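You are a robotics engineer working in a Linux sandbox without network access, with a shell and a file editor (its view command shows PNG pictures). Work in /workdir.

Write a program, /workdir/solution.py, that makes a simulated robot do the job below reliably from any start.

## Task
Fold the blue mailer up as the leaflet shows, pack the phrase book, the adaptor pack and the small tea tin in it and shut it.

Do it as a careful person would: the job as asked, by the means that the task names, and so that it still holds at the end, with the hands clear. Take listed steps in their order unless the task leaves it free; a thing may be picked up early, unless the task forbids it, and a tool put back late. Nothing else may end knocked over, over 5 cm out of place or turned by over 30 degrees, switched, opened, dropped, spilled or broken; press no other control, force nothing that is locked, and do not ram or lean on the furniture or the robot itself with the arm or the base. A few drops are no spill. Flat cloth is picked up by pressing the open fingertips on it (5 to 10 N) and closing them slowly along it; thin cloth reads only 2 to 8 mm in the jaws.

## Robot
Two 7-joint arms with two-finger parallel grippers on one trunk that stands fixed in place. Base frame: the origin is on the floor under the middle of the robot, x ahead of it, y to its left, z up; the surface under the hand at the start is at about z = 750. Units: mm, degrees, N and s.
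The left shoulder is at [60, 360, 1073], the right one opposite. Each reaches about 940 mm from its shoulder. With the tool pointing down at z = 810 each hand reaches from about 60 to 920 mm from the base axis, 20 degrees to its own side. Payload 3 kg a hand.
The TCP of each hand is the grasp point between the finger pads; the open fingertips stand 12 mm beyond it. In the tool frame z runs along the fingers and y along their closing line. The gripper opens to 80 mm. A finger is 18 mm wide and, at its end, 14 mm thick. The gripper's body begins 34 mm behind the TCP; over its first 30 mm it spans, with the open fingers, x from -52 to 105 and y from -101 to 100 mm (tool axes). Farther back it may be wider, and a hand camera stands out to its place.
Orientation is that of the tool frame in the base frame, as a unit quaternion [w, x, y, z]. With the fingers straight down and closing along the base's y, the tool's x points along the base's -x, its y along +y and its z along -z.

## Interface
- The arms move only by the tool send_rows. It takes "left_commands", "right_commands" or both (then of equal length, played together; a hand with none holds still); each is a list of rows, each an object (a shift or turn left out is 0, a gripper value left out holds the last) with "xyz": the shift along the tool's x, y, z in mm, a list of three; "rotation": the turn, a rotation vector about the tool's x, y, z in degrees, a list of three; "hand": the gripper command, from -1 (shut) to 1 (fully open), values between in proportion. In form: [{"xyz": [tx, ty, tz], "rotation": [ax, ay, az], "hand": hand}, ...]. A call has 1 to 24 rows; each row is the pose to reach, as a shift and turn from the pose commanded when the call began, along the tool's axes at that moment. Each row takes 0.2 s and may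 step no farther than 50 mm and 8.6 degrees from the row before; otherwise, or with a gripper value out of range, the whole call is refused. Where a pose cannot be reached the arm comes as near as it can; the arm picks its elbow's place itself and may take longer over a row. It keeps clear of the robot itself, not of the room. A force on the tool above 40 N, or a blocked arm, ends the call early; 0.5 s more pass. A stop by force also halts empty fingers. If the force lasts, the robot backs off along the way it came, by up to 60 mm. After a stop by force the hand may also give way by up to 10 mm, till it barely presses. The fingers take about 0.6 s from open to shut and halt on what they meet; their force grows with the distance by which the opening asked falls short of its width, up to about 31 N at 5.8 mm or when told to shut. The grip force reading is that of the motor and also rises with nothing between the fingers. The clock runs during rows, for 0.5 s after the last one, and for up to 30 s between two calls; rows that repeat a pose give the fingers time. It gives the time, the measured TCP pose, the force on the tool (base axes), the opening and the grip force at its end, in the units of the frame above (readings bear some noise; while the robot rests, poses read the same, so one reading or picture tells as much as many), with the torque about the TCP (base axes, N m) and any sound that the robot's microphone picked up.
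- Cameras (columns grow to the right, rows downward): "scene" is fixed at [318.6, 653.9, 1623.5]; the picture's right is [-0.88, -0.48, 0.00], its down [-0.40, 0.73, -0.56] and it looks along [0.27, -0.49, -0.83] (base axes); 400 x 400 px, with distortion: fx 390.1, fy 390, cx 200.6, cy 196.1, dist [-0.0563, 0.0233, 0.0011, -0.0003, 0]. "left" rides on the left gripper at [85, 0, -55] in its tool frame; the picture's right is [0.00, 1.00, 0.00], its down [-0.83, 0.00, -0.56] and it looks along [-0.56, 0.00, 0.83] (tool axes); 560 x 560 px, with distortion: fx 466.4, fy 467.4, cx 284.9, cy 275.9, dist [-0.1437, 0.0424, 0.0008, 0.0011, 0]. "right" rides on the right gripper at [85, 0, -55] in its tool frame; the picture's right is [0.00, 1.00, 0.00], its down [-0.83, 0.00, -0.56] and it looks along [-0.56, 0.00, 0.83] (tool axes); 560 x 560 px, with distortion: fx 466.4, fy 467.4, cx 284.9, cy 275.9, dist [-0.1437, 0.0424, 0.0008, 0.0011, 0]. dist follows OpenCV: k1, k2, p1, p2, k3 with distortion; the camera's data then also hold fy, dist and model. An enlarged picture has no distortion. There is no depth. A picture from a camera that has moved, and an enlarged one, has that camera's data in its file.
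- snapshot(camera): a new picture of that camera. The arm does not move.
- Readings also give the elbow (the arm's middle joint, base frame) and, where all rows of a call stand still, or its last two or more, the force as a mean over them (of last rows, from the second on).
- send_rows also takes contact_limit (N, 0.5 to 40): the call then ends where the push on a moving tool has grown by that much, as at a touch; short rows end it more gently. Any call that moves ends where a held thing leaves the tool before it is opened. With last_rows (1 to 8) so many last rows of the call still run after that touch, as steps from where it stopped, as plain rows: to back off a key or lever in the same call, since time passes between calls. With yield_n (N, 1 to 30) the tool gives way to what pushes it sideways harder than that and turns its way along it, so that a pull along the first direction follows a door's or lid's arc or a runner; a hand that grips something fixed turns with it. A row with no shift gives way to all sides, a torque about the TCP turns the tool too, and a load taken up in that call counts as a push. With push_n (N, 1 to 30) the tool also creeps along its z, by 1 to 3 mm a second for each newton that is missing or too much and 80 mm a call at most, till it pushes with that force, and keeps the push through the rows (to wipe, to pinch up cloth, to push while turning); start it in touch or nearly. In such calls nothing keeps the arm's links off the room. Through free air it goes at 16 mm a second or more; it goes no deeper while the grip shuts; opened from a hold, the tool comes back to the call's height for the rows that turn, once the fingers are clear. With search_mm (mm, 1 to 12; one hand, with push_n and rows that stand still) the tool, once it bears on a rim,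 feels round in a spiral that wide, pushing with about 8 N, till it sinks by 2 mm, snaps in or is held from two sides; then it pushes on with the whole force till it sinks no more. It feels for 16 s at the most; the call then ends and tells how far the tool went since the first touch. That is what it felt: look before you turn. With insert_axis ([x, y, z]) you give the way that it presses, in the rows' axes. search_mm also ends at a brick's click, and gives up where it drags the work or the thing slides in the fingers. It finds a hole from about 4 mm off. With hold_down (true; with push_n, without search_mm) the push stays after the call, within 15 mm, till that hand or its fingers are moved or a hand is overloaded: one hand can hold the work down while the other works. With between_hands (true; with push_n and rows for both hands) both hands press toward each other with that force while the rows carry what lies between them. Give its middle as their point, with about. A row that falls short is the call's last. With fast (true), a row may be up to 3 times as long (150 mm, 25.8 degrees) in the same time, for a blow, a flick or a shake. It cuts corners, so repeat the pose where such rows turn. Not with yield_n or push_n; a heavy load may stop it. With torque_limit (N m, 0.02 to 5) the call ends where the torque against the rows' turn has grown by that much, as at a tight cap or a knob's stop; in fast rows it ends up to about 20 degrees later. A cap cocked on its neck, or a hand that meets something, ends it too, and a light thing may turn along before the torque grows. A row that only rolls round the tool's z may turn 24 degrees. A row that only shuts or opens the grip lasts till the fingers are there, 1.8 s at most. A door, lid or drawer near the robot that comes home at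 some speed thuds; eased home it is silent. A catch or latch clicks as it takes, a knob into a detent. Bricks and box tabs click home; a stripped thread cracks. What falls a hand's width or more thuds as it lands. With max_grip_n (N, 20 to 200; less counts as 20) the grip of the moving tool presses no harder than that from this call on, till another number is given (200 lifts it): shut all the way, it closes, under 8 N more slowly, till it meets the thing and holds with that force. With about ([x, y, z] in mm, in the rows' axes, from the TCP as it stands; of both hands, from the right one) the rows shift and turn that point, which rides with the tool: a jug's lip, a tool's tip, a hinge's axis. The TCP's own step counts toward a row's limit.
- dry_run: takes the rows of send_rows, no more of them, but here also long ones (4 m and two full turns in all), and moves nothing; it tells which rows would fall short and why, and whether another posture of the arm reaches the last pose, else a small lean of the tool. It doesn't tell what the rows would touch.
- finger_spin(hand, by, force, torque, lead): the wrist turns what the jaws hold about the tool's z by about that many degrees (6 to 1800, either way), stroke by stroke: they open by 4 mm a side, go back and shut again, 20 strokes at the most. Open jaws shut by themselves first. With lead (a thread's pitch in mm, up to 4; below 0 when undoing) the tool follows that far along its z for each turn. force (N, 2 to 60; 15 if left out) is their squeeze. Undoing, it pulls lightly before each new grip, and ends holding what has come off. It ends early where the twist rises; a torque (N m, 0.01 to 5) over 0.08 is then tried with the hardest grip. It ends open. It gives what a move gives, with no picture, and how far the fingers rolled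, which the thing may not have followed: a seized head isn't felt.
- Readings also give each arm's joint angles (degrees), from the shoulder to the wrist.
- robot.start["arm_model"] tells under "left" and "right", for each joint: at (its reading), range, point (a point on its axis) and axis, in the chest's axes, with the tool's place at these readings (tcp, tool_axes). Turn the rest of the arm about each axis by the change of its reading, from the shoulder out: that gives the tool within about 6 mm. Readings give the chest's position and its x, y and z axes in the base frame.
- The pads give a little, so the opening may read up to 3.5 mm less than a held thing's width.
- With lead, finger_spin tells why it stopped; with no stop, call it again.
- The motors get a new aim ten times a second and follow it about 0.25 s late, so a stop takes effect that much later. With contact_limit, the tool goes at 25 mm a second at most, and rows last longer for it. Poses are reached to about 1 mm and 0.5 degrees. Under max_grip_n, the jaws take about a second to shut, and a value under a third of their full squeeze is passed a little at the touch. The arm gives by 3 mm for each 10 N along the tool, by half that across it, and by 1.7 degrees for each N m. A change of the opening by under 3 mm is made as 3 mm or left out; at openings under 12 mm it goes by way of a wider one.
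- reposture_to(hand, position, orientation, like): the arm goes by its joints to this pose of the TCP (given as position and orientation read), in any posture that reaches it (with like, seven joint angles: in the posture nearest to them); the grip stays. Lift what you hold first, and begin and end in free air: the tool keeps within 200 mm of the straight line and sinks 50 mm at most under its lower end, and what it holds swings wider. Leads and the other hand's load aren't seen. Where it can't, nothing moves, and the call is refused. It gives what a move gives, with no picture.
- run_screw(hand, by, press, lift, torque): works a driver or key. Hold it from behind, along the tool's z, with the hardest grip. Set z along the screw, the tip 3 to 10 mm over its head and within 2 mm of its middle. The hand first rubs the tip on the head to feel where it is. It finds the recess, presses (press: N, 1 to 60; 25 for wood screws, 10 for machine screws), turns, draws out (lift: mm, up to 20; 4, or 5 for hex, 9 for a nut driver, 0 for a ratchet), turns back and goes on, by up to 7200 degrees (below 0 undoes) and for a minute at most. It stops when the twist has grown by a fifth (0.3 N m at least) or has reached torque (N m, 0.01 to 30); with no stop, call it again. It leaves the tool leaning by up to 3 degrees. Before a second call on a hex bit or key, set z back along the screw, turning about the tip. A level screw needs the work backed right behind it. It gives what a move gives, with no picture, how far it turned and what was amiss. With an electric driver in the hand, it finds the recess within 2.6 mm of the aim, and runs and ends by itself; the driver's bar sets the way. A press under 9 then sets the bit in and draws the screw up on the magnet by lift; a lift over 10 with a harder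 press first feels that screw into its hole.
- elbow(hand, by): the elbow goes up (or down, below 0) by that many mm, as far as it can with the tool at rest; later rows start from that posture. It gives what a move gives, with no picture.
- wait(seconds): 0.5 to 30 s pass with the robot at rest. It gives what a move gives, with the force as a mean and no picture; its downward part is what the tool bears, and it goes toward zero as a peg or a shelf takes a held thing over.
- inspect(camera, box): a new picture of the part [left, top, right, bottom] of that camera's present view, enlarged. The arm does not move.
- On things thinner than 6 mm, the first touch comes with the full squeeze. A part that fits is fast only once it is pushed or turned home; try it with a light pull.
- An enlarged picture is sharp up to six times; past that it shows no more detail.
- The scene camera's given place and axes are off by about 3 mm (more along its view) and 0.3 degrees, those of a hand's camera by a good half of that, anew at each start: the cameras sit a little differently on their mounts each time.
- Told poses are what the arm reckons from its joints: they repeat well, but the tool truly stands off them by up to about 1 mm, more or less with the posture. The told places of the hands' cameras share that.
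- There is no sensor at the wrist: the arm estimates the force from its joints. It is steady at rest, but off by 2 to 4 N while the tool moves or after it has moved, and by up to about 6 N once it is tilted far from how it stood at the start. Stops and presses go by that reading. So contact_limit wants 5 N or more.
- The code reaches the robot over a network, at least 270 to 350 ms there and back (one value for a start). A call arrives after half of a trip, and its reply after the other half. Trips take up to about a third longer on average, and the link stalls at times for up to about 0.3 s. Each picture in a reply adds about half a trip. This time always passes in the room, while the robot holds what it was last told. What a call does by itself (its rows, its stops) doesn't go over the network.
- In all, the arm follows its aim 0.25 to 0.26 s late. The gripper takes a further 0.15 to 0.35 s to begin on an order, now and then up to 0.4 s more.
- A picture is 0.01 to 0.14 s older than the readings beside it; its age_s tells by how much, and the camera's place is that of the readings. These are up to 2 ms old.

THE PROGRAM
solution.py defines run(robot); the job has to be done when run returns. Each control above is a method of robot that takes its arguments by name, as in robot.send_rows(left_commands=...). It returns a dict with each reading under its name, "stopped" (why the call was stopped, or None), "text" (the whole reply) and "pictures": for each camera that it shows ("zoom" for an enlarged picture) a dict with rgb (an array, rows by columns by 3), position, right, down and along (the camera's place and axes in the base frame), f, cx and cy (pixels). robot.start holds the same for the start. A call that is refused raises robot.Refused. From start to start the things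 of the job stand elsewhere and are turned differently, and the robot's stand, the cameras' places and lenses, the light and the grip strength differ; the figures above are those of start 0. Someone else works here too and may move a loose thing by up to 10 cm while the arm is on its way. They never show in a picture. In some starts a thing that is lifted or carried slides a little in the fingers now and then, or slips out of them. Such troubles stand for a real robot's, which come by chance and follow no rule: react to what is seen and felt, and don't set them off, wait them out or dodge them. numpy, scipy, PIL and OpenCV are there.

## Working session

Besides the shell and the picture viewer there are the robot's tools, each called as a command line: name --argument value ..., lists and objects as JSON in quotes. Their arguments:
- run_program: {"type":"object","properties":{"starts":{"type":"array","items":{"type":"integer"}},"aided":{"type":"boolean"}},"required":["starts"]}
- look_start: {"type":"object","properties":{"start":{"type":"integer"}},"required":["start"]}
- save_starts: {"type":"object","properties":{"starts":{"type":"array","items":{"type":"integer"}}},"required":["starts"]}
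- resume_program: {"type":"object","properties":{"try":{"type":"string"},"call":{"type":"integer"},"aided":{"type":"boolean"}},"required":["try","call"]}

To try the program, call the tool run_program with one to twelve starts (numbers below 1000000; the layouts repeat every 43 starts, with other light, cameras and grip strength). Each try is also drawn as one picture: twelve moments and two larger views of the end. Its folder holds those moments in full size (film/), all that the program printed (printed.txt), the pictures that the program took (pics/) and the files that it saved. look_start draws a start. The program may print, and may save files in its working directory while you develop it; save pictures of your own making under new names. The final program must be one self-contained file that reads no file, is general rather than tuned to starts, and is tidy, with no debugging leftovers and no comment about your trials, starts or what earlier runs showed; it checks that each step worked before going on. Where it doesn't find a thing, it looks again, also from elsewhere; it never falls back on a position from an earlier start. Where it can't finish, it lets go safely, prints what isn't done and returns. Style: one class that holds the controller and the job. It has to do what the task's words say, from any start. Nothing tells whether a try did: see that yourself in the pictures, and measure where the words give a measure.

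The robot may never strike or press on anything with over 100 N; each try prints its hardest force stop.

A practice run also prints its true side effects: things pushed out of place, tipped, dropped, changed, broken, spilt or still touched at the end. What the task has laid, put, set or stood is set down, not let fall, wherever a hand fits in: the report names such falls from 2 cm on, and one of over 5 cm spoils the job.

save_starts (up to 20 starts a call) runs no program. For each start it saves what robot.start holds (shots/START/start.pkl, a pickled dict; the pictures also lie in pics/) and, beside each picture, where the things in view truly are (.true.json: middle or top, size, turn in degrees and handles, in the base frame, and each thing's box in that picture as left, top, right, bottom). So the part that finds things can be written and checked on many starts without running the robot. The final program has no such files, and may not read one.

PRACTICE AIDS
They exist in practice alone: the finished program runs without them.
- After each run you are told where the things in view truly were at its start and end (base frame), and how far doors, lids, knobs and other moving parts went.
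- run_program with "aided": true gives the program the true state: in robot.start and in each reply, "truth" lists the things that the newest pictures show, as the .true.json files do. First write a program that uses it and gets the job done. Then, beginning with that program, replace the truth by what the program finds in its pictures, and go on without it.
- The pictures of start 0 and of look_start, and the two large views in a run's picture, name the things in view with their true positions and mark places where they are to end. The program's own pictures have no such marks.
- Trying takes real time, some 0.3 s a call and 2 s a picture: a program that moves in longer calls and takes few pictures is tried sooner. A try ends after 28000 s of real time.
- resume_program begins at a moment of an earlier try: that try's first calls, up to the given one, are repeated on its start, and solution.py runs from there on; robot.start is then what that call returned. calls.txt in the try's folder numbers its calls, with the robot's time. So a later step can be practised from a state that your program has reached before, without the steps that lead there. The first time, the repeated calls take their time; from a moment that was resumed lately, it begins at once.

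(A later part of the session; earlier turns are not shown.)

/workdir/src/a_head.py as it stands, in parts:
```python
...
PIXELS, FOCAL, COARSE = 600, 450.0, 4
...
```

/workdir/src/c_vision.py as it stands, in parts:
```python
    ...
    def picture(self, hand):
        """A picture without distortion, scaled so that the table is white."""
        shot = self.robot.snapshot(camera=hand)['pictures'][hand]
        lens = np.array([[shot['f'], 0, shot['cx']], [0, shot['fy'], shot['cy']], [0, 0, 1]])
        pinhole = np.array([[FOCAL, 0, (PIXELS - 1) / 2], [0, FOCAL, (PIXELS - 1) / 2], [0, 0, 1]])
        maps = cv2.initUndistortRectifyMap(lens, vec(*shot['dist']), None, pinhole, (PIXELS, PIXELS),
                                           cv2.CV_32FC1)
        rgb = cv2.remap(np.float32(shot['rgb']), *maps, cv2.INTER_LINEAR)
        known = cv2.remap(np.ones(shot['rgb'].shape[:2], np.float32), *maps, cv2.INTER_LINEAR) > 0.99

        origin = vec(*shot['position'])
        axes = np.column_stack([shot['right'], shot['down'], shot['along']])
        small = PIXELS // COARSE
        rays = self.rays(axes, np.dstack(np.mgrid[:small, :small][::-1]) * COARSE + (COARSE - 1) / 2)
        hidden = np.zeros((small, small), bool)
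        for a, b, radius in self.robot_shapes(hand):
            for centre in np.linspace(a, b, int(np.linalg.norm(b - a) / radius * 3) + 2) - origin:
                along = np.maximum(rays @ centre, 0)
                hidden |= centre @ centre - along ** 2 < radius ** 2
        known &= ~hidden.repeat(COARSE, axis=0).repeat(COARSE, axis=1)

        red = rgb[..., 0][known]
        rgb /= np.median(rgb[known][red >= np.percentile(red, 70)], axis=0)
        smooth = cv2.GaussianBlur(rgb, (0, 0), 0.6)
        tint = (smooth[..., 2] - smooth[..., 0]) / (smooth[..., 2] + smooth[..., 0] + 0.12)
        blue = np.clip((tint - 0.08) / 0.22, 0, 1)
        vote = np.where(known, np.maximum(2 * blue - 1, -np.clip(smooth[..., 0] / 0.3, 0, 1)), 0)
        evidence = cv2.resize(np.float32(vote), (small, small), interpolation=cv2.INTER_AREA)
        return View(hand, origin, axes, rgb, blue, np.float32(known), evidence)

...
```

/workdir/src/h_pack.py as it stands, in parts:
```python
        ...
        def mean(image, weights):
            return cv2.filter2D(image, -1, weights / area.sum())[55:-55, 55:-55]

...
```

```bash
cd /workdir; python - <<'E'
p='/workdir/src/c_vision.py'; s=open(p).read()
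s=s.replace("""        known &= ~hidden.repeat(COARSE, axis=0).repeat(COARSE, axis=1)
""","""        known &= ~hidden.repeat(COARSE, axis=0).repeat(COARSE, axis=1)
        if known.mean() < 0.05:
            raise RuntimeError(f'the other arm is in front of the {hand} camera')
""")
open(p,'w').write(s)
E
python tmp/dry.py X=465 "only=('none',)"; python tmp/mk.py
```

```text
The mailer is folded, packed and shut.
time 782 calls 310
```

run_program --starts '[0,2,15,16,17,18,19,21,22,24,26,29]' --aided true

```text
start 0: the program ran to its end; ended at 894 s after 420 calls; force stops 0; side effects: none; picture: runs/097_start0/film.png
truly, at the start (base frame, mm): blue mailer middle [520.0, 200.0, 751.0], turned -53.0 degrees; phrase book middle [525.0, -335.0, 762.0], turned -173.0 degrees; blue mailer inside top [523.0, 203.0, 753.0], turned -53.0 degrees; adaptor pack middle [518.0, -240.0, 763.0], turned 180.0 degrees; small tea tin middle [513.0, -158.0, 762.0], turned -176.0 degrees; gift tray middle [520.0, -258.0, 754.0], turned -176.0 degrees; blue mailer back wall middle [588.0, 252.0, 751.0], turned to -0.0 degrees (shut 90.0, open 0.0); blue mailer left back ear middle [518.0, 343.0, 751.0], turned to 0.0 degrees (shut 90.0, open 0.0); blue mailer lid middle [656.0, 302.0, 751.0], turned to -0.0 degrees (shut 90.0, open 0.0); blue mailer right back ear middle [656.0, 159.0, 751.0], turned to 0.0 degrees (shut 90.0, open 0.0); blue mailer left outer wall middle [446.0, 298.0, 751.0], turned to -0.0 degrees (shut 90.0, open 0.0); blue mailer right outer wall middle [593.0, 102.0, 751.0], turned to -0.0 degrees (shut 90.0, open 0.0); blue mailer front wall middle [452.0, 149.0, 751.0], turned to 0.0 degrees (shut 90.0, open 0.0); blue mailer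 left lid wing middle [594.0, 385.0, 751.0], turned to 0.0 degrees (shut 90.0, open 0.0); blue mailer left wall top middle [427.0, 324.0, 751.0], turned to 0.0 degrees (shut 90.0, open 0.0); blue mailer right lid wing middle [718.0, 220.0, 751.0], turned to 0.0 degrees (shut 90.0, open 0.0)
truly, at the end (base frame, mm): blue mailer middle [455.0, 203.0, 751.0], turned -81.0 degrees; gift tray middle [520.0, -259.0, 754.0], turned -176.0 degrees; blue mailer right wall top middle [468.0, 114.0, 810.0], turned to 88.3 degrees (shut 90.0, open 0.0); blue mailer left wall top middle [441.0, 293.0, 809.0], turned to 91.5 degrees (shut 90.0, open 0.0); blue mailer right outer wall middle [468.0, 111.0, 781.0], turned to 89.5 degrees (shut 90.0, open 0.0); blue mailer right inner wall middle [467.0, 118.0, 781.0], turned to 91.0 degrees (shut 90.0, open 0.0); blue mailer right lid wing middle [467.0, 124.0, 786.0], turned to 93.4 degrees (shut 90.0, open 0.0); blue mailer left outer wall middle [441.0, 296.0, 781.0], turned to 89.5 degrees (shut 90.0, open 0.0); blue mailer left inner wall middle [442.0, 289.0, 781.0], turned to 87.7 degrees (shut 90.0, open 0.0); blue mailer left lid wing middle [443.0, 284.0, 786.0], turned to 92.5 degrees (shut 90.0, open 0.0); blue mailer lid middle [455.0, 203.0, 807.0], turned to 91.2 degrees (shut 90.0, open 0.0)
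truly, parts that move: blue mailer back wall turns from 90 (shut) to 0 (open) degrees: -0 at the start, -0 to 143.4 on the way, 91.2 at the end; blue mailer left back ear turns from 90 (shut) to 0 (open) degrees: 0 at the start, -16.1 to 150.3 on the way, 89.5 at the end; blue mailer lid turns from 90 (shut) to 0 (open) degrees: -0 at the start, -66 to 91.2 on the way, 91.2 at the end; blue mailer right back ear turns from 90 (shut) to 0 (open) degrees: 0 at the start, -16.1 to 150.1 on the way, 89.5 at the end; blue mailer left outer wall turns from 90 (shut) to 0 (open) degrees: -0 at the start, -0.2 to 90.5 on the way, 89.5 at the end; blue mailer right outer wall turns from 90 (shut) to 0 (open) degrees: -0 at the start, -0 to 90.4 on the way, 89.5 at the end; blue mailer front wall turns from 90 (shut) to 0 (open) degrees: 0 at the start, 0 to 143.1 on the way, 89.2 at the end; blue mailer left lid wing turns from 90 (shut) to 0 (open) degrees: 0 at the start, 0 to 155.8 on the way, 92.5 at the end
The mailer is folded, packed and shut.
calls 420 time 893.6

start 2: the program ran to its end; ended at 913 s after 415 calls; force stops 0; side effects: none; picture: runs/097_start2/film.png
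truly, at the start (base frame, mm): blue mailer middle [560.0, 148.0, 751.0], turned -39.0 degrees; phrase book middle [589.0, -216.0, 762.0], turned -104.0 degrees; blue mailer inside top [563.0, 151.0, 753.0], turned -39.0 degrees; adaptor pack middle [497.0, -188.0, 763.0], turned -111.0 degrees; small tea tin middle [418.0, -164.0, 762.0], turned -107.0 degrees; gift tray middle [514.0, -193.0, 754.0], turned -107.0 degrees; blue mailer back wall middle [614.0, 215.0, 751.0], turned to -0.0 degrees (shut 90.0, open 0.0); blue mailer lid middle [666.0, 280.0, 751.0], turned to -0.0 degrees (shut 90.0, open 0.0); blue mailer left lid wing middle [586.0, 345.0, 751.0], turned to 0.0 degrees (shut 90.0, open 0.0); blue mailer left back ear middle [523.0, 285.0, 751.0], turned to 0.0 degrees (shut 90.0, open 0.0); blue mailer tuck flap middle [716.0, 343.0, 751.0], turned to -0.0 degrees (shut 90.0, open 0.0); blue mailer left outer wall middle [464.0, 224.0, 751.0], turned to -0.0 degrees (shut 90.0, open 0.0); blue mailer right lid wing middle [747.0, 217.0, 751.0], turned to 0.0 degrees (shut 90.0, open 0.0); blue mailer right back ear middle [703.0, 142.0, 751.0], turned to 0.0 degrees (shut 90.0, open 0.0); blue mailer left wall top middle [439.0, 244.0, 751.0], turned to 0.0 degrees (shut 90.0, open 0.0); blue mailer left inner wall middle [414.0, 264.0, 751.0], turned to 0.0 degrees (shut 90.0, open 0.0)
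truly, at the end (base frame, mm): blue mailer middle [463.0, 201.0, 751.0], turned -82.0 degrees; gift tray middle [514.0, -193.0, 754.0], turned -107.0 degrees; blue mailer right wall top middle [475.0, 112.0, 810.0], turned to 85.9 degrees (shut 90.0, open 0.0); blue mailer left wall top middle [450.0, 290.0, 810.0], turned to 89.9 degrees (shut 90.0, open 0.0); blue mailer right outer wall middle [476.0, 108.0, 781.0], turned to 89.5 degrees (shut 90.0, open 0.0); blue mailer right inner wall middle [475.0, 116.0, 781.0], turned to 93.4 degrees (shut 90.0, open 0.0); blue mailer right lid wing middle [475.0, 122.0, 786.0], turned to 94.2 degrees (shut 90.0, open 0.0); blue mailer left outer wall middle [450.0, 294.0, 781.0], turned to 89.5 degrees (shut 90.0, open 0.0); blue mailer left inner wall middle [451.0, 287.0, 781.0], turned to 89.4 degrees (shut 90.0, open 0.0); blue mailer left lid wing middle [452.0, 281.0, 786.0], turned to 92.8 degrees (shut 90.0, open 0.0); blue mailer lid middle [463.0, 201.0, 807.0], turned to 91.4 degrees (shut 90.0, open 0.0)
truly, parts that move: blue mailer back wall turns from 90 (shut) to 0 (open) degrees: -0 at the start, -0 to 144.2 on the way, 91 at the end; blue mailer lid turns from 90 (shut) to 0 (open) degrees: -0 at the start, -65.7 to 91.4 on the way, 91.4 at the end; blue mailer left lid wing turns from 90 (shut) to 0 (open) degrees: 0 at the start, 0 to 156.6 on the way, 92.8 at the end; blue mailer left back ear turns from 90 (shut) to 0 (open) degrees: 0 at the start, -18 to 150 on the way, 89.5 at the end; blue mailer tuck flap turns from 90 (shut) to 0 (open) degrees: -0 at the start, -32.8 to 122.8 on the way, 88.1 at the end; blue mailer left outer wall turns from 90 (shut) to 0 (open) degrees: -0 at the start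, -0.1 to 90.4 on the way, 89.5 at the end; blue mailer right lid wing turns from 90 (shut) to 0 (open) degrees: 0 at the start, -9.5 to 159.2 on the way, 94.2 at the end; blue mailer right back ear turns from 90 (shut) to 0 (open) degrees: 0 at the start, -18 to 151.1 on the way, 89.5 at the end
The mailer is folded, packed and shut.
calls 415 time 912.5

start 15: the program ran to its end; ended at 927 s after 431 calls; force stops 0; side effects: none; picture: runs/097_start15/film.png
truly, at the start (base frame, mm): blue mailer middle [526.0, 52.0, 751.0], turned -105.0 degrees; phrase book middle [599.0, -264.0, 762.0], turned -26.0 degrees; blue mailer inside top [530.0, 51.0, 753.0], turned -105.0 degrees; adaptor pack middle [551.0, -348.0, 763.0], turned -33.0 degrees; small tea tin middle [511.0, -419.0, 762.0], turned -29.0 degrees; blue mailer left outer wall middle [557.0, 171.0, 751.0], turned to -0.0 degrees (shut 90.0, open 0.0); blue mailer left front ear middle [473.0, 184.0, 751.0], turned to -0.0 degrees (shut 90.0, open 0.0); blue mailer front wall middle [443.0, 74.0, 751.0], turned to 0.0 degrees (shut 90.0, open 0.0); blue mailer left wall top middle [565.0, 202.0, 751.0], turned to 0.0 degrees (shut 90.0, open 0.0); blue mailer left back ear middle [636.0, 142.0, 751.0], turned to 0.0 degrees (shut 90.0, open 0.0); blue mailer back wall middle [609.0, 30.0, 751.0], turned to -0.0 degrees (shut 90.0, open 0.0); blue mailer left inner wall middle [573.0, 233.0, 751.0], turned to 0.0 degrees (shut 90.0, open 0.0); gift tray middle [560.0, -332.0, 754.0], turned -29.0 degrees; blue mailer right outer wall middle [495.0, -66.0, 751.0], turned to -0.0 degrees (shut 90.0, open 0.0); blue mailer right front ear middle [415.0, -38.0, 751.0], turned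 to -0.0 degrees (shut 90.0, open 0.0); blue mailer left lid wing middle [717.0, 109.0, 751.0], turned to 0.0 degrees (shut 90.0, open 0.0)
truly, at the end (base frame, mm): blue mailer middle [466.0, 207.0, 751.0], turned -80.0 degrees; gift tray middle [560.0, -332.0, 754.0], turned -29.0 degrees; blue mailer right wall top middle [482.0, 119.0, 810.0], turned to 87.7 degrees (shut 90.0, open 0.0); blue mailer left wall top middle [450.0, 296.0, 810.0], turned to 90.2 degrees (shut 90.0, open 0.0); blue mailer right outer wall middle [483.0, 115.0, 781.0], turned to 89.5 degrees (shut 90.0, open 0.0); blue mailer left outer wall middle [449.0, 299.0, 781.0], turned to 89.5 degrees (shut 90.0, open 0.0); blue mailer right inner wall middle [482.0, 123.0, 781.0], turned to 91.6 degrees (shut 90.0, open 0.0); blue mailer left inner wall middle [450.0, 292.0, 781.0], turned to 89.1 degrees (shut 90.0, open 0.0); blue mailer right lid wing middle [481.0, 128.0, 786.0], turned to 92.8 degrees (shut 90.0, open 0.0); blue mailer left lid wing middle [452.0, 287.0, 786.0], turned to 93.7 degrees (shut 90.0, open 0.0)
truly, parts that move: blue mailer left outer wall turns from 90 (shut) to 0 (open) degrees: -0 at the start, -0.2 to 90.4 on the way, 89.5 at the end; blue mailer left front ear turns from 90 (shut) to 0 (open) degrees: -0 at the start, -15.2 to 153.8 on the way, 89.5 at the end; blue mailer front wall turns from 90 (shut) to 0 (open) degrees: 0 at the start, 0 to 143.6 on the way, 89.3 at the end; blue mailer left wall top turns from 90 (shut) to 0 (open) degrees: 0 at the start, 0 to 96.3 on the way, 90.2 at the end; blue mailer left back ear turns from 90 (shut) to 0 (open) degrees: 0 at the start, -14.8 to 148 on the way, 89.5 at the end; blue mailer back wall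 turns from 90 (shut) to 0 (open) degrees: -0 at the start, -0 to 143.1 on the way, 91.1 at the end; blue mailer left inner wall turns from 90 (shut) to 0 (open) degrees: 0 at the start, -0.1 to 102.5 on the way, 89.1 at the end; blue mailer right outer wall turns from 90 (shut) to 0 (open) degrees: -0 at the start, -0 to 90.4 on the way, 89.5 at the end
The mailer is folded, packed and shut.
calls 431 time 926.5

start 16: the program ran to its end; ended at 902 s after 421 calls; force stops 0; side effects: none; picture: runs/097_start16/film.png
truly, at the start (base frame, mm): blue mailer middle [471.0, 97.0, 751.0], turned -70.0 degrees; phrase book middle [523.0, -273.0, 762.0], turned 59.0 degrees; blue mailer inside top [474.0, 98.0, 753.0], turned -70.0 degrees; adaptor pack middle [602.0, -326.0, 763.0], turned 52.0 degrees; small tea tin middle [670.0, -372.0, 762.0], turned 56.0 degrees; blue mailer back wall middle [551.0, 126.0, 751.0], turned to -0.0 degrees (shut 90.0, open 0.0); blue mailer lid middle [630.0, 155.0, 751.0], turned to -0.0 degrees (shut 90.0, open 0.0); blue mailer right back ear middle [589.0, 18.0, 751.0], turned to 0.0 degrees (shut 90.0, open 0.0); blue mailer left back ear middle [510.0, 233.0, 751.0], turned to 0.0 degrees (shut 90.0, open 0.0); blue mailer right lid wing middle [666.0, 58.0, 751.0], turned to 0.0 degrees (shut 90.0, open 0.0); blue mailer left lid wing middle [595.0, 252.0, 751.0], turned to 0.0 degrees (shut 90.0, open 0.0); blue mailer right outer wall middle [513.0, -18.0, 751.0], turned to -0.0 degrees (shut 90.0, open 0.0); blue mailer left outer wall middle [428.0, 212.0, 751.0], turned to -0.0 degrees (shut 90.0, open 0.0); blue mailer tuck flap middle [705.0, 183.0, 751.0], turned to -0.0 degrees (shut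 90.0, open 0.0); blue mailer front wall middle [391.0, 67.0, 751.0], turned to 0.0 degrees (shut 90.0, open 0.0); blue mailer right wall top middle [524.0, -49.0, 751.0], turned to 0.0 degrees (shut 90.0, open 0.0)
truly, at the end (base frame, mm): blue mailer middle [462.0, 209.0, 751.0], turned -82.0 degrees; gift tray middle [587.0, -316.0, 754.0], turned 56.0 degrees; blue mailer left wall top middle [450.0, 298.0, 809.0], turned to 91.5 degrees (shut 90.0, open 0.0); blue mailer right wall top middle [474.0, 119.0, 810.0], turned to 88.1 degrees (shut 90.0, open 0.0); blue mailer left outer wall middle [449.0, 301.0, 781.0], turned to 89.5 degrees (shut 90.0, open 0.0); blue mailer right outer wall middle [474.0, 116.0, 781.0], turned to 89.5 degrees (shut 90.0, open 0.0); blue mailer left inner wall middle [450.0, 294.0, 781.0], turned to 87.8 degrees (shut 90.0, open 0.0); blue mailer right inner wall middle [473.0, 123.0, 781.0], turned to 91.2 degrees (shut 90.0, open 0.0); blue mailer left lid wing middle [452.0, 288.0, 786.0], turned to 94.4 degrees (shut 90.0, open 0.0); blue mailer right lid wing middle [473.0, 129.0, 786.0], turned to 93.8 degrees (shut 90.0, open 0.0)
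truly, parts that move: blue mailer back wall turns from 90 (shut) to 0 (open) degrees: -0 at the start, -0 to 143.9 on the way, 91 at the end; blue mailer lid turns from 90 (shut) to 0 (open) degrees: -0 at the start, -64.8 to 91.4 on the way, 91.4 at the end; blue mailer right back ear turns from 90 (shut) to 0 (open) degrees: 0 at the start, -17.3 to 148.8 on the way, 89.5 at the end; blue mailer left back ear turns from 90 (shut) to 0 (open) degrees: 0 at the start, -17.3 to 151.6 on the way, 89.5 at the end; blue mailer right lid wing turns from 90 (shut) to 0 (open) degrees: 0 at the start, -9.7 to 158.2 on the way, 93.8 at the end; blue mailer left lid wing turns from 90 (shut) to 0 (open) degrees: 0 at the start, 0 to 158.9 on the way, 94.4 at the end; blue mailer right outer wall turns from 90 (shut) to 0 (open) degrees: -0 at the start, -0 to 90.5 on the way, 89.5 at the end; blue mailer left outer wall turns from 90 (shut) to 0 (open) degrees: -0 at the start, -0.1 to 90.4 on the way, 89.5 at the end
The mailer is folded, packed and shut.
calls 421 time 901.6

start 17: the program ran to its end; ended at 977 s after 458 calls; force stops 0; side effects: none; picture: runs/097_start17/film.png
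truly, at the start (base frame, mm): blue mailer middle [466.0, 78.0, 751.0], turned -118.0 degrees; phrase book middle [598.0, -301.0, 762.0], turned -110.0 degrees; blue mailer inside top [470.0, 76.0, 753.0], turned -118.0 degrees; adaptor pack middle [510.0, -264.0, 763.0], turned -117.0 degrees; small tea tin middle [434.0, -232.0, 762.0], turned -113.0 degrees; gift tray middle [526.0, -271.0, 754.0], turned -113.0 degrees; blue mailer left outer wall middle [524.0, 186.0, 751.0], turned to -0.0 degrees (shut 90.0, open 0.0); blue mailer left back ear middle [595.0, 140.0, 751.0], turned to 0.0 degrees (shut 90.0, open 0.0); blue mailer back wall middle [542.0, 38.0, 751.0], turned to -0.0 degrees (shut 90.0, open 0.0); blue mailer left wall top middle [539.0, 214.0, 751.0], turned to 0.0 degrees (shut 90.0, open 0.0); blue mailer left front ear middle [446.0, 219.0, 751.0], turned to -0.0 degrees (shut 90.0, open 0.0); blue mailer front wall middle [391.0, 118.0, 751.0], turned to 0.0 degrees (shut 90.0, open 0.0); blue mailer left inner wall middle [554.0, 243.0, 751.0], turned to 0.0 degrees (shut 90.0, open 0.0); blue mailer left lid wing middle [665.0, 89.0, 751.0], turned to 0.0 degrees (shut 90.0, open 0.0); blue mailer lid middle [616.0, -2.0, 751.0], turned to -0.0 degrees (shut 90.0, open 0.0); blue mailer right back ear middle [486.0, -63.0, 751.0], turned to 0.0 degrees (shut 90.0, open 0.0)
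truly, at the end (base frame, mm): blue mailer middle [454.0, 208.0, 751.0], turned -80.0 degrees; gift tray middle [526.0, -271.0, 754.0], turned -113.0 degrees; blue mailer right wall top middle [469.0, 119.0, 810.0], turned to 90.3 degrees (shut 90.0, open 0.0); blue mailer left wall top middle [439.0, 297.0, 809.0], turned to 93.0 degrees (shut 90.0, open 0.0); blue mailer right outer wall middle [469.0, 116.0, 781.0], turned to 89.5 degrees (shut 90.0, open 0.0); blue mailer left outer wall middle [438.0, 301.0, 781.0], turned to 89.5 degrees (shut 90.0, open 0.0); blue mailer right inner wall middle [468.0, 123.0, 781.0], turned to 89.0 degrees (shut 90.0, open 0.0); blue mailer left inner wall middle [439.0, 294.0, 781.0], turned to 86.3 degrees (shut 90.0, open 0.0); blue mailer right lid wing middle [468.0, 129.0, 786.0], turned to 94.6 degrees (shut 90.0, open 0.0); blue mailer left lid wing middle [441.0, 289.0, 786.0], turned to 91.6 degrees (shut 90.0, open 0.0)
truly, parts that move: blue mailer left outer wall turns from 90 (shut) to 0 (open) degrees: -0 at the start, -1.6 to 90.4 on the way, 89.5 at the end; blue mailer left back ear turns from 90 (shut) to 0 (open) degrees: 0 at the start, -19.3 to 151 on the way, 89.5 at the end; blue mailer back wall turns from 90 (shut) to 0 (open) degrees: -0 at the start, -0 to 144.6 on the way, 90.9 at the end; blue mailer left wall top turns from 90 (shut) to 0 (open) degrees: 0 at the start, 0 to 98.2 on the way, 93 at the end; blue mailer left front ear turns from 90 (shut) to 0 (open) degrees: -0 at the start, -14.3 to 152.7 on the way, 89.5 at the end; blue mailer front wall turns from 90 (shut) to 0 (open) degrees: 0 at the start, 0 to 143.2 on the way, 89.3 at the end; blue mailer left inner wall turns from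 90 (shut) to 0 (open) degrees: 0 at the start, 0 to 96.6 on the way, 86.3 at the end; blue mailer left lid wing turns from 90 (shut) to 0 (open) degrees: 0 at the start, 0 to 154.6 on the way, 91.6 at the end
pack the adaptor pack: the adaptor pack is not in the jaws
The mailer is folded, packed and shut.
calls 458 time 976.4

start 18: the program ran to its end; ended at 935 s after 446 calls; force stops 1, the hardest at 40 N; side effects: none; picture: runs/097_start18/film.png
truly, at the start (base frame, mm): blue mailer middle [481.0, 73.0, 751.0], turned 8.0 degrees; phrase book middle [441.0, -316.0, 762.0], turned 159.0 degrees; blue mailer inside top [480.0, 77.0, 753.0], turned 8.0 degrees; adaptor pack middle [480.0, -229.0, 763.0], turned 152.0 degrees; small tea tin middle [514.0, -154.0, 762.0], turned 156.0 degrees; gift tray middle [473.0, -245.0, 754.0], turned 156.0 degrees; blue mailer right back ear middle [583.0, 173.0, 751.0], turned to 0.0 degrees (shut 90.0, open 0.0); blue mailer back wall middle [469.0, 158.0, 751.0], turned to -0.0 degrees (shut 90.0, open 0.0); blue mailer right outer wall middle [602.0, 90.0, 751.0], turned to -0.0 degrees (shut 90.0, open 0.0); blue mailer right lid wing middle [559.0, 256.0, 751.0], turned to 0.0 degrees (shut 90.0, open 0.0); blue mailer right wall top middle [634.0, 95.0, 751.0], turned to 0.0 degrees (shut 90.0, open 0.0); blue mailer lid middle [457.0, 241.0, 751.0], turned to -0.0 degrees (shut 90.0, open 0.0); blue mailer right inner wall middle [666.0, 100.0, 751.0], turned to 0.0 degrees (shut 90.0, open 0.0); blue mailer right front ear middle [607.0, 6.0, 751.0], turned to -0.0 degrees (shut 90.0, open 0.0); blue mailer front wall middle [493.0, -12.0, 751.0], turned to 0.0 degrees (shut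 90.0, open 0.0); leaflet middle [818.0, 230.0, 883.0], turned -90.0 degrees
truly, at the end (base frame, mm): blue mailer middle [459.0, 211.0, 751.0], turned -81.0 degrees; gift tray middle [473.0, -245.0, 754.0], turned 156.0 degrees; blue mailer left wall top middle [444.0, 300.0, 809.0], turned to 92.2 degrees (shut 90.0, open 0.0); blue mailer right wall top middle [473.0, 122.0, 810.0], turned to 87.1 degrees (shut 90.0, open 0.0); blue mailer left outer wall middle [443.0, 303.0, 781.0], turned to 89.5 degrees (shut 90.0, open 0.0); blue mailer right outer wall middle [474.0, 119.0, 781.0], turned to 89.5 degrees (shut 90.0, open 0.0); blue mailer left inner wall middle [444.0, 296.0, 781.0], turned to 87.1 degrees (shut 90.0, open 0.0); blue mailer left lid wing middle [446.0, 291.0, 786.0], turned to 93.2 degrees (shut 90.0, open 0.0); blue mailer right inner wall middle [473.0, 126.0, 781.0], turned to 92.2 degrees (shut 90.0, open 0.0); blue mailer right lid wing middle [473.0, 131.0, 786.0], turned to 92.8 degrees (shut 90.0, open 0.0)
truly, parts that move: blue mailer right back ear turns from 90 (shut) to 0 (open) degrees: 0 at the start, -19.6 to 150 on the way, 89.5 at the end; blue mailer back wall turns from 90 (shut) to 0 (open) degrees: -0 at the start, -0 to 144.7 on the way, 90.9 at the end; blue mailer right outer wall turns from 90 (shut) to 0 (open) degrees: -0 at the start, -0 to 90.4 on the way, 89.5 at the end; blue mailer right lid wing turns from 90 (shut) to 0 (open) degrees: 0 at the start, -9.1 to 157.1 on the way, 92.8 at the end; blue mailer right wall top turns from 90 (shut) to 0 (open) degrees: 0 at the start, 0 to 98.4 on the way, 87.1 at the end; blue mailer lid turns from 90 (shut) to 0 (open) degrees: -0 at the start, -66.5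 to 91.5 on the way, 91.5 at the end; blue mailer right inner wall turns from 90 (shut) to 0 (open) degrees: 0 at the start, -1.4 to 99.6 on the way, 92.2 at the end; blue mailer right front ear turns from 90 (shut) to 0 (open) degrees: -0 at the start, -14.1 to 152 on the way, 89.5 at the end
lift the front wall: stopped in row 14 (left hand): the force on the tool passed its limit at 40 N (the readings are from after the stop); the commanded pose is now the measured one
The mailer is folded, packed and shut.
calls 446 time 934.8

start 19: the program ran to its end; ended at 979 s after 449 calls; force stops 1, the hardest at 40 N; side effects: none; picture: runs/097_start19/film.png
truly, at the start (base frame, mm): blue mailer middle [539.0, 175.0, 751.0], turned -90.0 degrees; phrase book middle [656.0, -284.0, 762.0], turned 160.0 degrees; blue mailer inside top [543.0, 175.0, 753.0], turned -90.0 degrees; adaptor pack middle [693.0, -196.0, 763.0], turned 153.0 degrees; small tea tin middle [724.0, -120.0, 762.0], turned 157.0 degrees; blue mailer left outer wall middle [539.0, 298.0, 751.0], turned to -0.0 degrees (shut 90.0, open 0.0); blue mailer left wall top middle [538.0, 330.0, 751.0], turned to 0.0 degrees (shut 90.0, open 0.0); blue mailer left front ear middle [454.0, 290.0, 751.0], turned to -0.0 degrees (shut 90.0, open 0.0); blue mailer left back ear middle [623.0, 291.0, 751.0], turned to 0.0 degrees (shut 90.0, open 0.0); blue mailer left inner wall middle [538.0, 362.0, 751.0], turned to 0.0 degrees (shut 90.0, open 0.0); blue mailer front wall middle [454.0, 175.0, 751.0], turned to 0.0 degrees (shut 90.0, open 0.0); gift tray middle [686.0, -212.0, 754.0], turned 157.0 degrees; blue mailer back wall middle [625.0, 176.0, 751.0], turned to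 -0.0 degrees (shut 90.0, open 0.0); blue mailer left lid wing middle [709.0, 280.0, 751.0], turned to 0.0 degrees (shut 90.0, open 0.0); blue mailer lid middle [709.0, 176.0, 751.0], turned to -0.0 degrees (shut 90.0, open 0.0); blue mailer right outer wall middle [540.0, 53.0, 751.0], turned to -0.0 degrees (shut 90.0, open 0.0)
truly, at the end (base frame, mm): blue mailer middle [463.0, 209.0, 751.0], turned -81.0 degrees; gift tray middle [686.0, -217.0, 754.0], turned 157.0 degrees; blue mailer left wall top middle [448.0, 298.0, 809.0], turned to 91.5 degrees (shut 90.0, open 0.0); blue mailer right wall top middle [478.0, 120.0, 810.0], turned to 89.5 degrees (shut 90.0, open 0.0); blue mailer left outer wall middle [448.0, 301.0, 781.0], turned to 89.5 degrees (shut 90.0, open 0.0); blue mailer right outer wall middle [478.0, 117.0, 781.0], turned to 89.5 degrees (shut 90.0, open 0.0); blue mailer left lid wing middle [450.0, 290.0, 787.0], turned to 90.2 degrees (shut 90.0, open 0.0); blue mailer left inner wall middle [449.0, 294.0, 781.0], turned to 87.8 degrees (shut 90.0, open 0.0); blue mailer right inner wall middle [477.0, 124.0, 781.0], turned to 89.8 degrees (shut 90.0, open 0.0); blue mailer right lid wing middle [476.0, 130.0, 787.0], turned to 94.7 degrees (shut 90.0, open 0.0)
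truly, parts that move: blue mailer left outer wall turns from 90 (shut) to 0 (open) degrees: -0 at the start, -0.3 to 90.4 on the way, 89.5 at the end; blue mailer left wall top turns from 90 (shut) to 0 (open) degrees: 0 at the start, 0 to 97.6 on the way, 91.5 at the end; blue mailer left front ear turns from 90 (shut) to 0 (open) degrees: -0 at the start, -17.1 to 153.1 on the way, 89.5 at the end; blue mailer left back ear turns from 90 (shut) to 0 (open) degrees: 0 at the start, -18.2 to 149.1 on the way, 89.5 at the end; blue mailer left inner wall turns from 90 (shut) to 0 (open) degrees: 0 at the start, -1.4 to 100.5 on the way, 87.8 at the end; blue mailer front wall turns from 90 (shut) to 0 (open) degrees: 0 at the start, 0 to 144.1 on the way, 89.3 at the end; blue mailer back wall turns from 90 (shut) to 0 (open) degrees: -0 at the start, -0 to 144.2 on the way, 90.9 at the end; blue mailer left lid wing turns from 90 (shut) to 0 (open) degrees: 0 at the start, 0 to 157.2 on the way, 90.2 at the end
fold the left wing: stopped in row 1 (right hand): the force on the tool passed its limit at 40 N (the readings are from after the stop); the commanded pose is now the measured one
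The mailer is folded, packed and shut.
calls 449 time 978.8

start 21: the program ran to its end; ended at 893 s after 414 calls; force stops 0; side effects: none; picture: runs/097_start21/film.png
truly, at the start (base frame, mm): blue mailer middle [513.0, 224.0, 751.0], turned -90.0 degrees; phrase book middle [627.0, -192.0, 762.0], turned 1.0 degrees; blue mailer inside top [517.0, 224.0, 753.0], turned -90.0 degrees; adaptor pack middle [624.0, -288.0, 763.0], turned -6.0 degrees; small tea tin middle [622.0, -369.0, 762.0], turned -2.0 degrees; blue mailer front wall middle [428.0, 224.0, 751.0], turned to 0.0 degrees (shut 90.0, open 0.0); blue mailer right front ear middle [430.0, 109.0, 751.0], turned to -0.0 degrees (shut 90.0, open 0.0); blue mailer right outer wall middle [514.0, 102.0, 751.0], turned to -0.0 degrees (shut 90.0, open 0.0); blue mailer left front ear middle [429.0, 339.0, 751.0], turned to -0.0 degrees (shut 90.0, open 0.0); blue mailer back wall middle [599.0, 225.0, 751.0], turned to -0.0 degrees (shut 90.0, open 0.0); blue mailer left outer wall middle [513.0, 347.0, 751.0], turned to -0.0 degrees (shut 90.0, open 0.0); blue mailer right wall top middle [514.0, 70.0, 751.0], turned to 0.0 degrees (shut 90.0, open 0.0); blue mailer left wall top middle [513.0, 379.0, 751.0], turned to 0.0 degrees (shut 90.0, open 0.0); blue mailer right back ear middle [598.0, 110.0, 751.0], turned to 0.0 degrees (shut 90.0, open 0.0); blue mailer left back ear middle [597.0, 340.0, 751.0], turned to 0.0 degrees (shut 90.0, open 0.0); blue mailer right inner wall middle [514.0, 38.0, 751.0], turned to 0.0 degrees (shut 90.0, open 0.0)
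truly, at the end (base frame, mm): blue mailer middle [469.0, 207.0, 751.0], turned -82.0 degrees; gift tray middle [625.0, -270.0, 754.0], turned -2.0 degrees; blue mailer right wall top middle [482.0, 118.0, 810.0], turned to 87.5 degrees (shut 90.0, open 0.0); blue mailer left wall top middle [457.0, 296.0, 810.0], turned to 90.0 degrees (shut 90.0, open 0.0); blue mailer right outer wall middle [482.0, 114.0, 781.0], turned to 89.5 degrees (shut 90.0, open 0.0); blue mailer left outer wall middle [456.0, 300.0, 781.0], turned to 89.5 degrees (shut 90.0, open 0.0); blue mailer right inner wall middle [481.0, 121.0, 781.0], turned to 91.7 degrees (shut 90.0, open 0.0); blue mailer right lid wing middle [481.0, 127.0, 786.0], turned to 92.3 degrees (shut 90.0, open 0.0); blue mailer left inner wall middle [457.0, 292.0, 781.0], turned to 89.3 degrees (shut 90.0, open 0.0); blue mailer left lid wing middle [459.0, 287.0, 786.0], turned to 93.8 degrees (shut 90.0, open 0.0)
truly, parts that move: blue mailer front wall turns from 90 (shut) to 0 (open) degrees: 0 at the start, 0 to 143.6 on the way, 89.3 at the end; blue mailer right front ear turns from 90 (shut) to 0 (open) degrees: -0 at the start, -15.1 to 151 on the way, 89.5 at the end; blue mailer right outer wall turns from 90 (shut) to 0 (open) degrees: -0 at the start, -0 to 90.4 on the way, 89.5 at the end; blue mailer left front ear turns from 90 (shut) to 0 (open) degrees: -0 at the start, -15.1 to 152.5 on the way, 89.5 at the end; blue mailer back wall turns from 90 (shut) to 0 (open) degrees: -0 at the start, -0 to 144.1 on the way, 91.1 at the end; blue mailer left outer wall turns from 90 (shut) to 0 (open) degrees: -0 at the start, -0.1 to 90.4 on the way, 89.5 at the end; blue mailer right wall top turns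 from 90 (shut) to 0 (open) degrees: 0 at the start, 0 to 96.5 on the way, 87.5 at the end; blue mailer left wall top turns from 90 (shut) to 0 (open) degrees: 0 at the start, 0 to 98.1 on the way, 90 at the end
The mailer is folded, packed and shut.
calls 414 time 893.1

start 22: the program ran to its end; ended at 885 s after 415 calls; force stops 0; side effects: none; picture: runs/097_start22/film.png
truly, at the start (base frame, mm): blue mailer middle [477.0, 178.0, 751.0], turned -99.0 degrees; phrase book middle [584.0, -304.0, 762.0], turned 129.0 degrees; blue mailer inside top [481.0, 178.0, 753.0], turned -99.0 degrees; adaptor pack middle [661.0, -247.0, 763.0], turned 122.0 degrees; small tea tin middle [728.0, -199.0, 762.0], turned 126.0 degrees; gift tray middle [647.0, -258.0, 754.0], turned 126.0 degrees; blue mailer back wall middle [561.0, 165.0, 751.0], turned to -0.0 degrees (shut 90.0, open 0.0); blue mailer lid middle [644.0, 152.0, 751.0], turned to -0.0 degrees (shut 90.0, open 0.0); blue mailer right back ear middle [542.0, 52.0, 751.0], turned to 0.0 degrees (shut 90.0, open 0.0); blue mailer right lid wing middle [629.0, 50.0, 751.0], turned to 0.0 degrees (shut 90.0, open 0.0); blue mailer left back ear middle [578.0, 278.0, 751.0], turned to 0.0 degrees (shut 90.0, open 0.0); blue mailer right outer wall middle [458.0, 57.0, 751.0], turned to -0.0 degrees (shut 90.0, open 0.0); blue mailer left lid wing middle [661.0, 254.0, 751.0], turned to 0.0 degrees (shut 90.0, open 0.0); blue mailer right wall top middle [453.0, 25.0, 751.0], turned to 0.0 degrees (shut 90.0, open 0.0); blue mailer left outer wall middle [496.0, 299.0, 751.0], turned to -0.0 degrees (shut 90.0, open 0.0); blue mailer front wall middle [393.0, 191.0, 751.0], turned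 to 0.0 degrees (shut 90.0, open 0.0)
truly, at the end (base frame, mm): blue mailer middle [463.0, 206.0, 751.0], turned -82.0 degrees; gift tray middle [647.0, -258.0, 754.0], turned 126.0 degrees; blue mailer right wall top middle [476.0, 117.0, 810.0], turned to 87.2 degrees (shut 90.0, open 0.0); blue mailer left wall top middle [450.0, 296.0, 810.0], turned to 88.9 degrees (shut 90.0, open 0.0); blue mailer right outer wall middle [476.0, 114.0, 781.0], turned to 89.5 degrees (shut 90.0, open 0.0); blue mailer left outer wall middle [449.0, 299.0, 781.0], turned to 89.5 degrees (shut 90.0, open 0.0); blue mailer right inner wall middle [475.0, 121.0, 781.0], turned to 92.0 degrees (shut 90.0, open 0.0); blue mailer right lid wing middle [475.0, 127.0, 786.0], turned to 94.2 degrees (shut 90.0, open 0.0); blue mailer left inner wall middle [450.0, 292.0, 781.0], turned to 90.3 degrees (shut 90.0, open 0.0); blue mailer left lid wing middle [452.0, 286.0, 786.0], turned to 93.2 degrees (shut 90.0, open 0.0)
truly, parts that move: blue mailer back wall turns from 90 (shut) to 0 (open) degrees: -0 at the start, -0 to 144.1 on the way, 90.9 at the end; blue mailer lid turns from 90 (shut) to 0 (open) degrees: -0 at the start, -66 to 91.5 on the way, 91.5 at the end; blue mailer right back ear turns from 90 (shut) to 0 (open) degrees: 0 at the start, -17.9 to 148.7 on the way, 89.5 at the end; blue mailer right lid wing turns from 90 (shut) to 0 (open) degrees: 0 at the start, -9.4 to 158.1 on the way, 94.2 at the end; blue mailer left back ear turns from 90 (shut) to 0 (open) degrees: 0 at the start, -17.9 to 150.4 on the way, 89.5 at the end; blue mailer right outer wall turns from 90 (shut) to 0 (open) degrees: -0 at the start, -0 to 90.5 on the way, 89.5 at the end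; blue mailer left lid wing turns from 90 (shut) to 0 (open) degrees: 0 at the start, 0 to 156.9 on the way, 93.2 at the end; blue mailer right wall top turns from 90 (shut) to 0 (open) degrees: 0 at the start, 0 to 98.4 on the way, 87.2 at the end
The mailer is folded, packed and shut.
calls 415 time 884.6

start 24: the program ran to its end; ended at 952 s after 441 calls; force stops 1, the hardest at 40 N; side effects: none; picture: runs/097_start24/film.png
truly, at the start (base frame, mm): blue mailer middle [499.0, 140.0, 751.0], turned -80.0 degrees; phrase book middle [524.0, -180.0, 762.0], turned 43.0 degrees; blue mailer inside top [503.0, 140.0, 753.0], turned -80.0 degrees; adaptor pack middle [586.0, -253.0, 763.0], turned 36.0 degrees; small tea tin middle [638.0, -317.0, 762.0], turned 40.0 degrees; blue mailer back wall middle [583.0, 155.0, 751.0], turned to -0.0 degrees (shut 90.0, open 0.0); blue mailer lid middle [666.0, 169.0, 751.0], turned to -0.0 degrees (shut 90.0, open 0.0); blue mailer right back ear middle [602.0, 41.0, 751.0], turned to 0.0 degrees (shut 90.0, open 0.0); blue mailer right lid wing middle [685.0, 67.0, 751.0], turned to 0.0 degrees (shut 90.0, open 0.0); blue mailer left lid wing middle [649.0, 271.0, 751.0], turned to 0.0 degrees (shut 90.0, open 0.0); gift tray middle [574.0, -240.0, 754.0], turned 40.0 degrees; blue mailer left back ear middle [562.0, 267.0, 751.0], turned to 0.0 degrees (shut 90.0, open 0.0); blue mailer tuck flap middle [745.0, 183.0, 751.0], turned to -0.0 degrees (shut 90.0, open 0.0); blue mailer right outer wall middle [520.0, 19.0, 751.0], turned to -0.0 degrees (shut 90.0, open 0.0); blue mailer right wall top middle [526.0, -13.0, 751.0], turned to 0.0 degrees (shut 90.0, open 0.0); blue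 mailer left outer wall middle [478.0, 260.0, 751.0], turned to -0.0 degrees (shut 90.0, open 0.0)
truly, at the end (base frame, mm): blue mailer middle [459.0, 208.0, 751.0], turned -81.0 degrees; gift tray middle [574.0, -239.0, 754.0], turned 40.0 degrees; blue mailer right wall top middle [474.0, 119.0, 810.0], turned to 88.4 degrees (shut 90.0, open 0.0); blue mailer left wall top middle [445.0, 297.0, 809.0], turned to 92.8 degrees (shut 90.0, open 0.0); blue mailer left outer wall middle [444.0, 301.0, 781.0], turned to 89.5 degrees (shut 90.0, open 0.0); blue mailer right outer wall middle [475.0, 116.0, 781.0], turned to 89.5 degrees (shut 90.0, open 0.0); blue mailer right inner wall middle [474.0, 123.0, 781.0], turned to 90.9 degrees (shut 90.0, open 0.0); blue mailer left inner wall middle [445.0, 293.0, 781.0], turned to 86.5 degrees (shut 90.0, open 0.0); blue mailer right lid wing middle [473.0, 128.0, 786.0], turned to 92.3 degrees (shut 90.0, open 0.0); blue mailer left lid wing middle [447.0, 287.0, 786.0], turned to 95.9 degrees (shut 90.0, open 0.0)
truly, parts that move: blue mailer back wall turns from 90 (shut) to 0 (open) degrees: -0 at the start, -0 to 143.7 on the way, 91 at the end; blue mailer lid turns from 90 (shut) to 0 (open) degrees: -0 at the start, -66 to 91.5 on the way, 91.4 at the end; blue mailer right back ear turns from 90 (shut) to 0 (open) degrees: 0 at the start, -16.8 to 149 on the way, 89.5 at the end; blue mailer right lid wing turns from 90 (shut) to 0 (open) degrees: 0 at the start, -8.5 to 155.9 on the way, 92.3 at the end; blue mailer left lid wing turns from 90 (shut) to 0 (open) degrees: 0 at the start, 0 to 161.9 on the way, 95.9 at the end; blue mailer left back ear turns from 90 (shut) to 0 (open) degrees: 0 at the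 start, -16.8 to 150.9 on the way, 89.5 at the end; blue mailer tuck flap turns from 90 (shut) to 0 (open) degrees: -0 at the start, -34.8 to 124.2 on the way, 88.1 at the end; blue mailer right outer wall turns from 90 (shut) to 0 (open) degrees: -0 at the start, -0 to 90.4 on the way, 89.5 at the end
turn the mailer: stopped in row 1 (right hand): the force on the tool passed its limit at 40 N (the readings are from after the stop); the commanded pose is now the measured one
The mailer is folded, packed and shut.
calls 441 time 951.5

start 26: the program ran to its end; ended at 970 s after 455 calls; force stops 0; side effects: none; picture: runs/097_start26/film.png
truly, at the start (base frame, mm): blue mailer middle [393.0, 110.0, 751.0], turned -45.0 degrees; phrase book middle [528.0, -303.0, 762.0], turned -106.0 degrees; blue mailer inside top [395.0, 112.0, 753.0], turned -45.0 degrees; adaptor pack middle [438.0, -272.0, 763.0], turned -113.0 degrees; small tea tin middle [360.0, -245.0, 762.0], turned -109.0 degrees; gift tray middle [455.0, -278.0, 754.0], turned -109.0 degrees; leaflet middle [824.0, 248.0, 883.0], turned -85.0 degrees; blue mailer right lid wing middle [586.0, 156.0, 751.0], turned to 0.0 degrees (shut 90.0, open 0.0); blue mailer right back ear middle [533.0, 87.0, 751.0], turned to 0.0 degrees (shut 90.0, open 0.0); blue mailer lid middle [513.0, 229.0, 751.0], turned to -0.0 degrees (shut 90.0, open 0.0); blue mailer right inner wall middle [524.0, -23.0, 751.0], turned to 0.0 degrees (shut 90.0, open 0.0); blue mailer right wall top middle [501.0, -1.0, 751.0], turned to 0.0 degrees (shut 90.0, open 0.0); blue mailer tuck flap middle [571.0, 285.0, 751.0], turned to -0.0 degrees (shut 90.0, open 0.0); blue mailer right outer wall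 middle [479.0, 22.0, 751.0], turned to -0.0 degrees (shut 90.0, open 0.0); blue mailer back wall middle [454.0, 170.0, 751.0], turned to -0.0 degrees (shut 90.0, open 0.0); yellow plug middle [853.0, -25.0, 762.0], turned 89.0 degrees
truly, at the end (base frame, mm): blue mailer middle [458.0, 204.0, 751.0], turned -82.0 degrees; gift tray middle [455.0, -278.0, 754.0], turned -109.0 degrees; blue mailer right wall top middle [471.0, 115.0, 810.0], turned to 87.3 degrees (shut 90.0, open 0.0); blue mailer left wall top middle [445.0, 293.0, 809.0], turned to 90.8 degrees (shut 90.0, open 0.0); blue mailer right outer wall middle [472.0, 112.0, 781.0], turned to 89.5 degrees (shut 90.0, open 0.0); blue mailer right inner wall middle [471.0, 119.0, 781.0], turned to 92.0 degrees (shut 90.0, open 0.0); blue mailer left outer wall middle [444.0, 297.0, 781.0], turned to 89.5 degrees (shut 90.0, open 0.0); blue mailer right lid wing middle [471.0, 125.0, 786.0], turned to 94.6 degrees (shut 90.0, open 0.0); blue mailer left inner wall middle [446.0, 290.0, 781.0], turned to 88.5 degrees (shut 90.0, open 0.0); blue mailer left lid wing middle [447.0, 284.0, 786.0], turned to 93.5 degrees (shut 90.0, open 0.0); blue mailer lid middle [459.0, 204.0, 807.0], turned to 91.5 degrees (shut 90.0, open 0.0)
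truly, parts that move: blue mailer right lid wing turns from 90 (shut) to 0 (open) degrees: 0 at the start, -8.9 to 160 on the way, 94.6 at the end; blue mailer right back ear turns from 90 (shut) to 0 (open) degrees: 0 at the start, -18.4 to 149 on the way, 89.5 at the end; blue mailer lid turns from 90 (shut) to 0 (open) degrees: -0 at the start, -64.5 to 91.5 on the way, 91.5 at the end; blue mailer right inner wall turns from 90 (shut) to 0 (open) degrees: 0 at the start, -0.3 to 99.2 on the way, 92 at the end; blue mailer right wall top turns from 90 (shut) to 0 (open) degrees: 0 at the start, 0 to 98.3 on the way, 87.3 at the end; blue mailer tuck flap turns from 90 (shut) to 0 (open) degrees: -0 at the start, -34 to 125 on the way, 88.1 at the end; blue mailer right outer wall turns from 90 (shut) to 0 (open) degrees: -0 at the start, -0 to 90.4 on the way, 89.5 at the end; blue mailer back wall turns from 90 (shut) to 0 (open) degrees: -0 at the start, -0 to 144.3 on the way, 90.9 at the end
pack the small tea tin: the small tea tin is not in the jaws
The mailer is folded, packed and shut.
calls 455 time 969.4

start 29: the program ran to its end; ended at 982 s after 446 calls; force stops 0; side effects: none; picture: runs/097_start29/film.png
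truly, at the start (base frame, mm): blue mailer middle [554.0, 68.0, 751.0], turned -111.0 degrees; phrase book middle [569.0, -214.0, 762.0], turned 18.0 degrees; blue mailer inside top [558.0, 67.0, 753.0], turned -111.0 degrees; adaptor pack middle [595.0, -307.0, 763.0], turned 11.0 degrees; small tea tin middle [617.0, -386.0, 762.0], turned 15.0 degrees; gift tray middle [590.0, -289.0, 754.0], turned 15.0 degrees; blue mailer right inner wall middle [487.0, -106.0, 751.0], turned to 0.0 degrees (shut 90.0, open 0.0); blue mailer left outer wall middle [598.0, 182.0, 751.0], turned to -0.0 degrees (shut 90.0, open 0.0); blue mailer left front ear middle [516.0, 205.0, 751.0], turned to -0.0 degrees (shut 90.0, open 0.0); blue mailer left wall top middle [609.0, 213.0, 751.0], turned to 0.0 degrees (shut 90.0, open 0.0); blue mailer right wall top middle [499.0, -77.0, 751.0], turned to 0.0 degrees (shut 90.0, open 0.0); blue mailer left inner wall middle [621.0, 242.0, 751.0], turned to 0.0 degrees (shut 90.0, open 0.0); blue mailer front wall middle [474.0, 98.0, 751.0], turned to 0.0 degrees (shut 90.0, open 0.0); blue mailer left back ear middle [674.0, 145.0, 751.0], turned to 0.0 degrees (shut 90.0, open 0.0); blue mailer right back ear middle [592.0, -69.0, 751.0], turned to 0.0 degrees (shut 90.0, open 0.0); blue mailer right outer wall middle [510.0, -46.0, 751.0], turned to -0.0 degrees (shut 90.0, open 0.0)
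truly, at the end (base frame, mm): blue mailer middle [521.0, 213.0, 751.0], turned -80.0 degrees; gift tray middle [590.0, -289.0, 754.0], turned 15.0 degrees; blue mailer left wall top middle [505.0, 302.0, 809.0], turned to 91.4 degrees (shut 90.0, open 0.0); blue mailer right wall top middle [537.0, 124.0, 810.0], turned to 87.0 degrees (shut 90.0, open 0.0); blue mailer left outer wall middle [504.0, 305.0, 781.0], turned to 89.5 degrees (shut 90.0, open 0.0); blue mailer left inner wall middle [505.0, 298.0, 781.0], turned to 87.9 degrees (shut 90.0, open 0.0); blue mailer left lid wing middle [507.0, 293.0, 786.0], turned to 92.4 degrees (shut 90.0, open 0.0); blue mailer right outer wall middle [537.0, 121.0, 781.0], turned to 89.5 degrees (shut 90.0, open 0.0); blue mailer right inner wall middle [536.0, 128.0, 781.0], turned to 92.3 degrees (shut 90.0, open 0.0); blue mailer right lid wing middle [536.0, 133.0, 786.0], turned to 92.4 degrees (shut 90.0, open 0.0)
truly, parts that move: blue mailer right inner wall turns from 90 (shut) to 0 (open) degrees: 0 at the start, 0 to 109.5 on the way, 92.3 at the end; blue mailer left outer wall turns from 90 (shut) to 0 (open) degrees: -0 at the start, -3.4 to 90.5 on the way, 89.5 at the end; blue mailer left front ear turns from 90 (shut) to 0 (open) degrees: -0 at the start, -14.9 to 153.2 on the way, 89.5 at the end; blue mailer left wall top turns from 90 (shut) to 0 (open) degrees: 0 at the start, 0 to 98.1 on the way, 91.4 at the end; blue mailer right wall top turns from 90 (shut) to 0 (open) degrees: 0 at the start, 0 to 96.6 on the way, 87 at the end; blue mailer left inner wall turns from 90 (shut) to 0 (open) degrees: 0 at the start, -0.1 to 109.9 on the way, 87.9 at the end; blue mailer front wall turns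 from 90 (shut) to 0 (open) degrees: 0 at the start, 0 to 143.5 on the way, 89.3 at the end; blue mailer left back ear turns from 90 (shut) to 0 (open) degrees: 0 at the start, -18.5 to 152.9 on the way, 89.5 at the end
The mailer is folded, packed and shut.
calls 446 time 981.8
```

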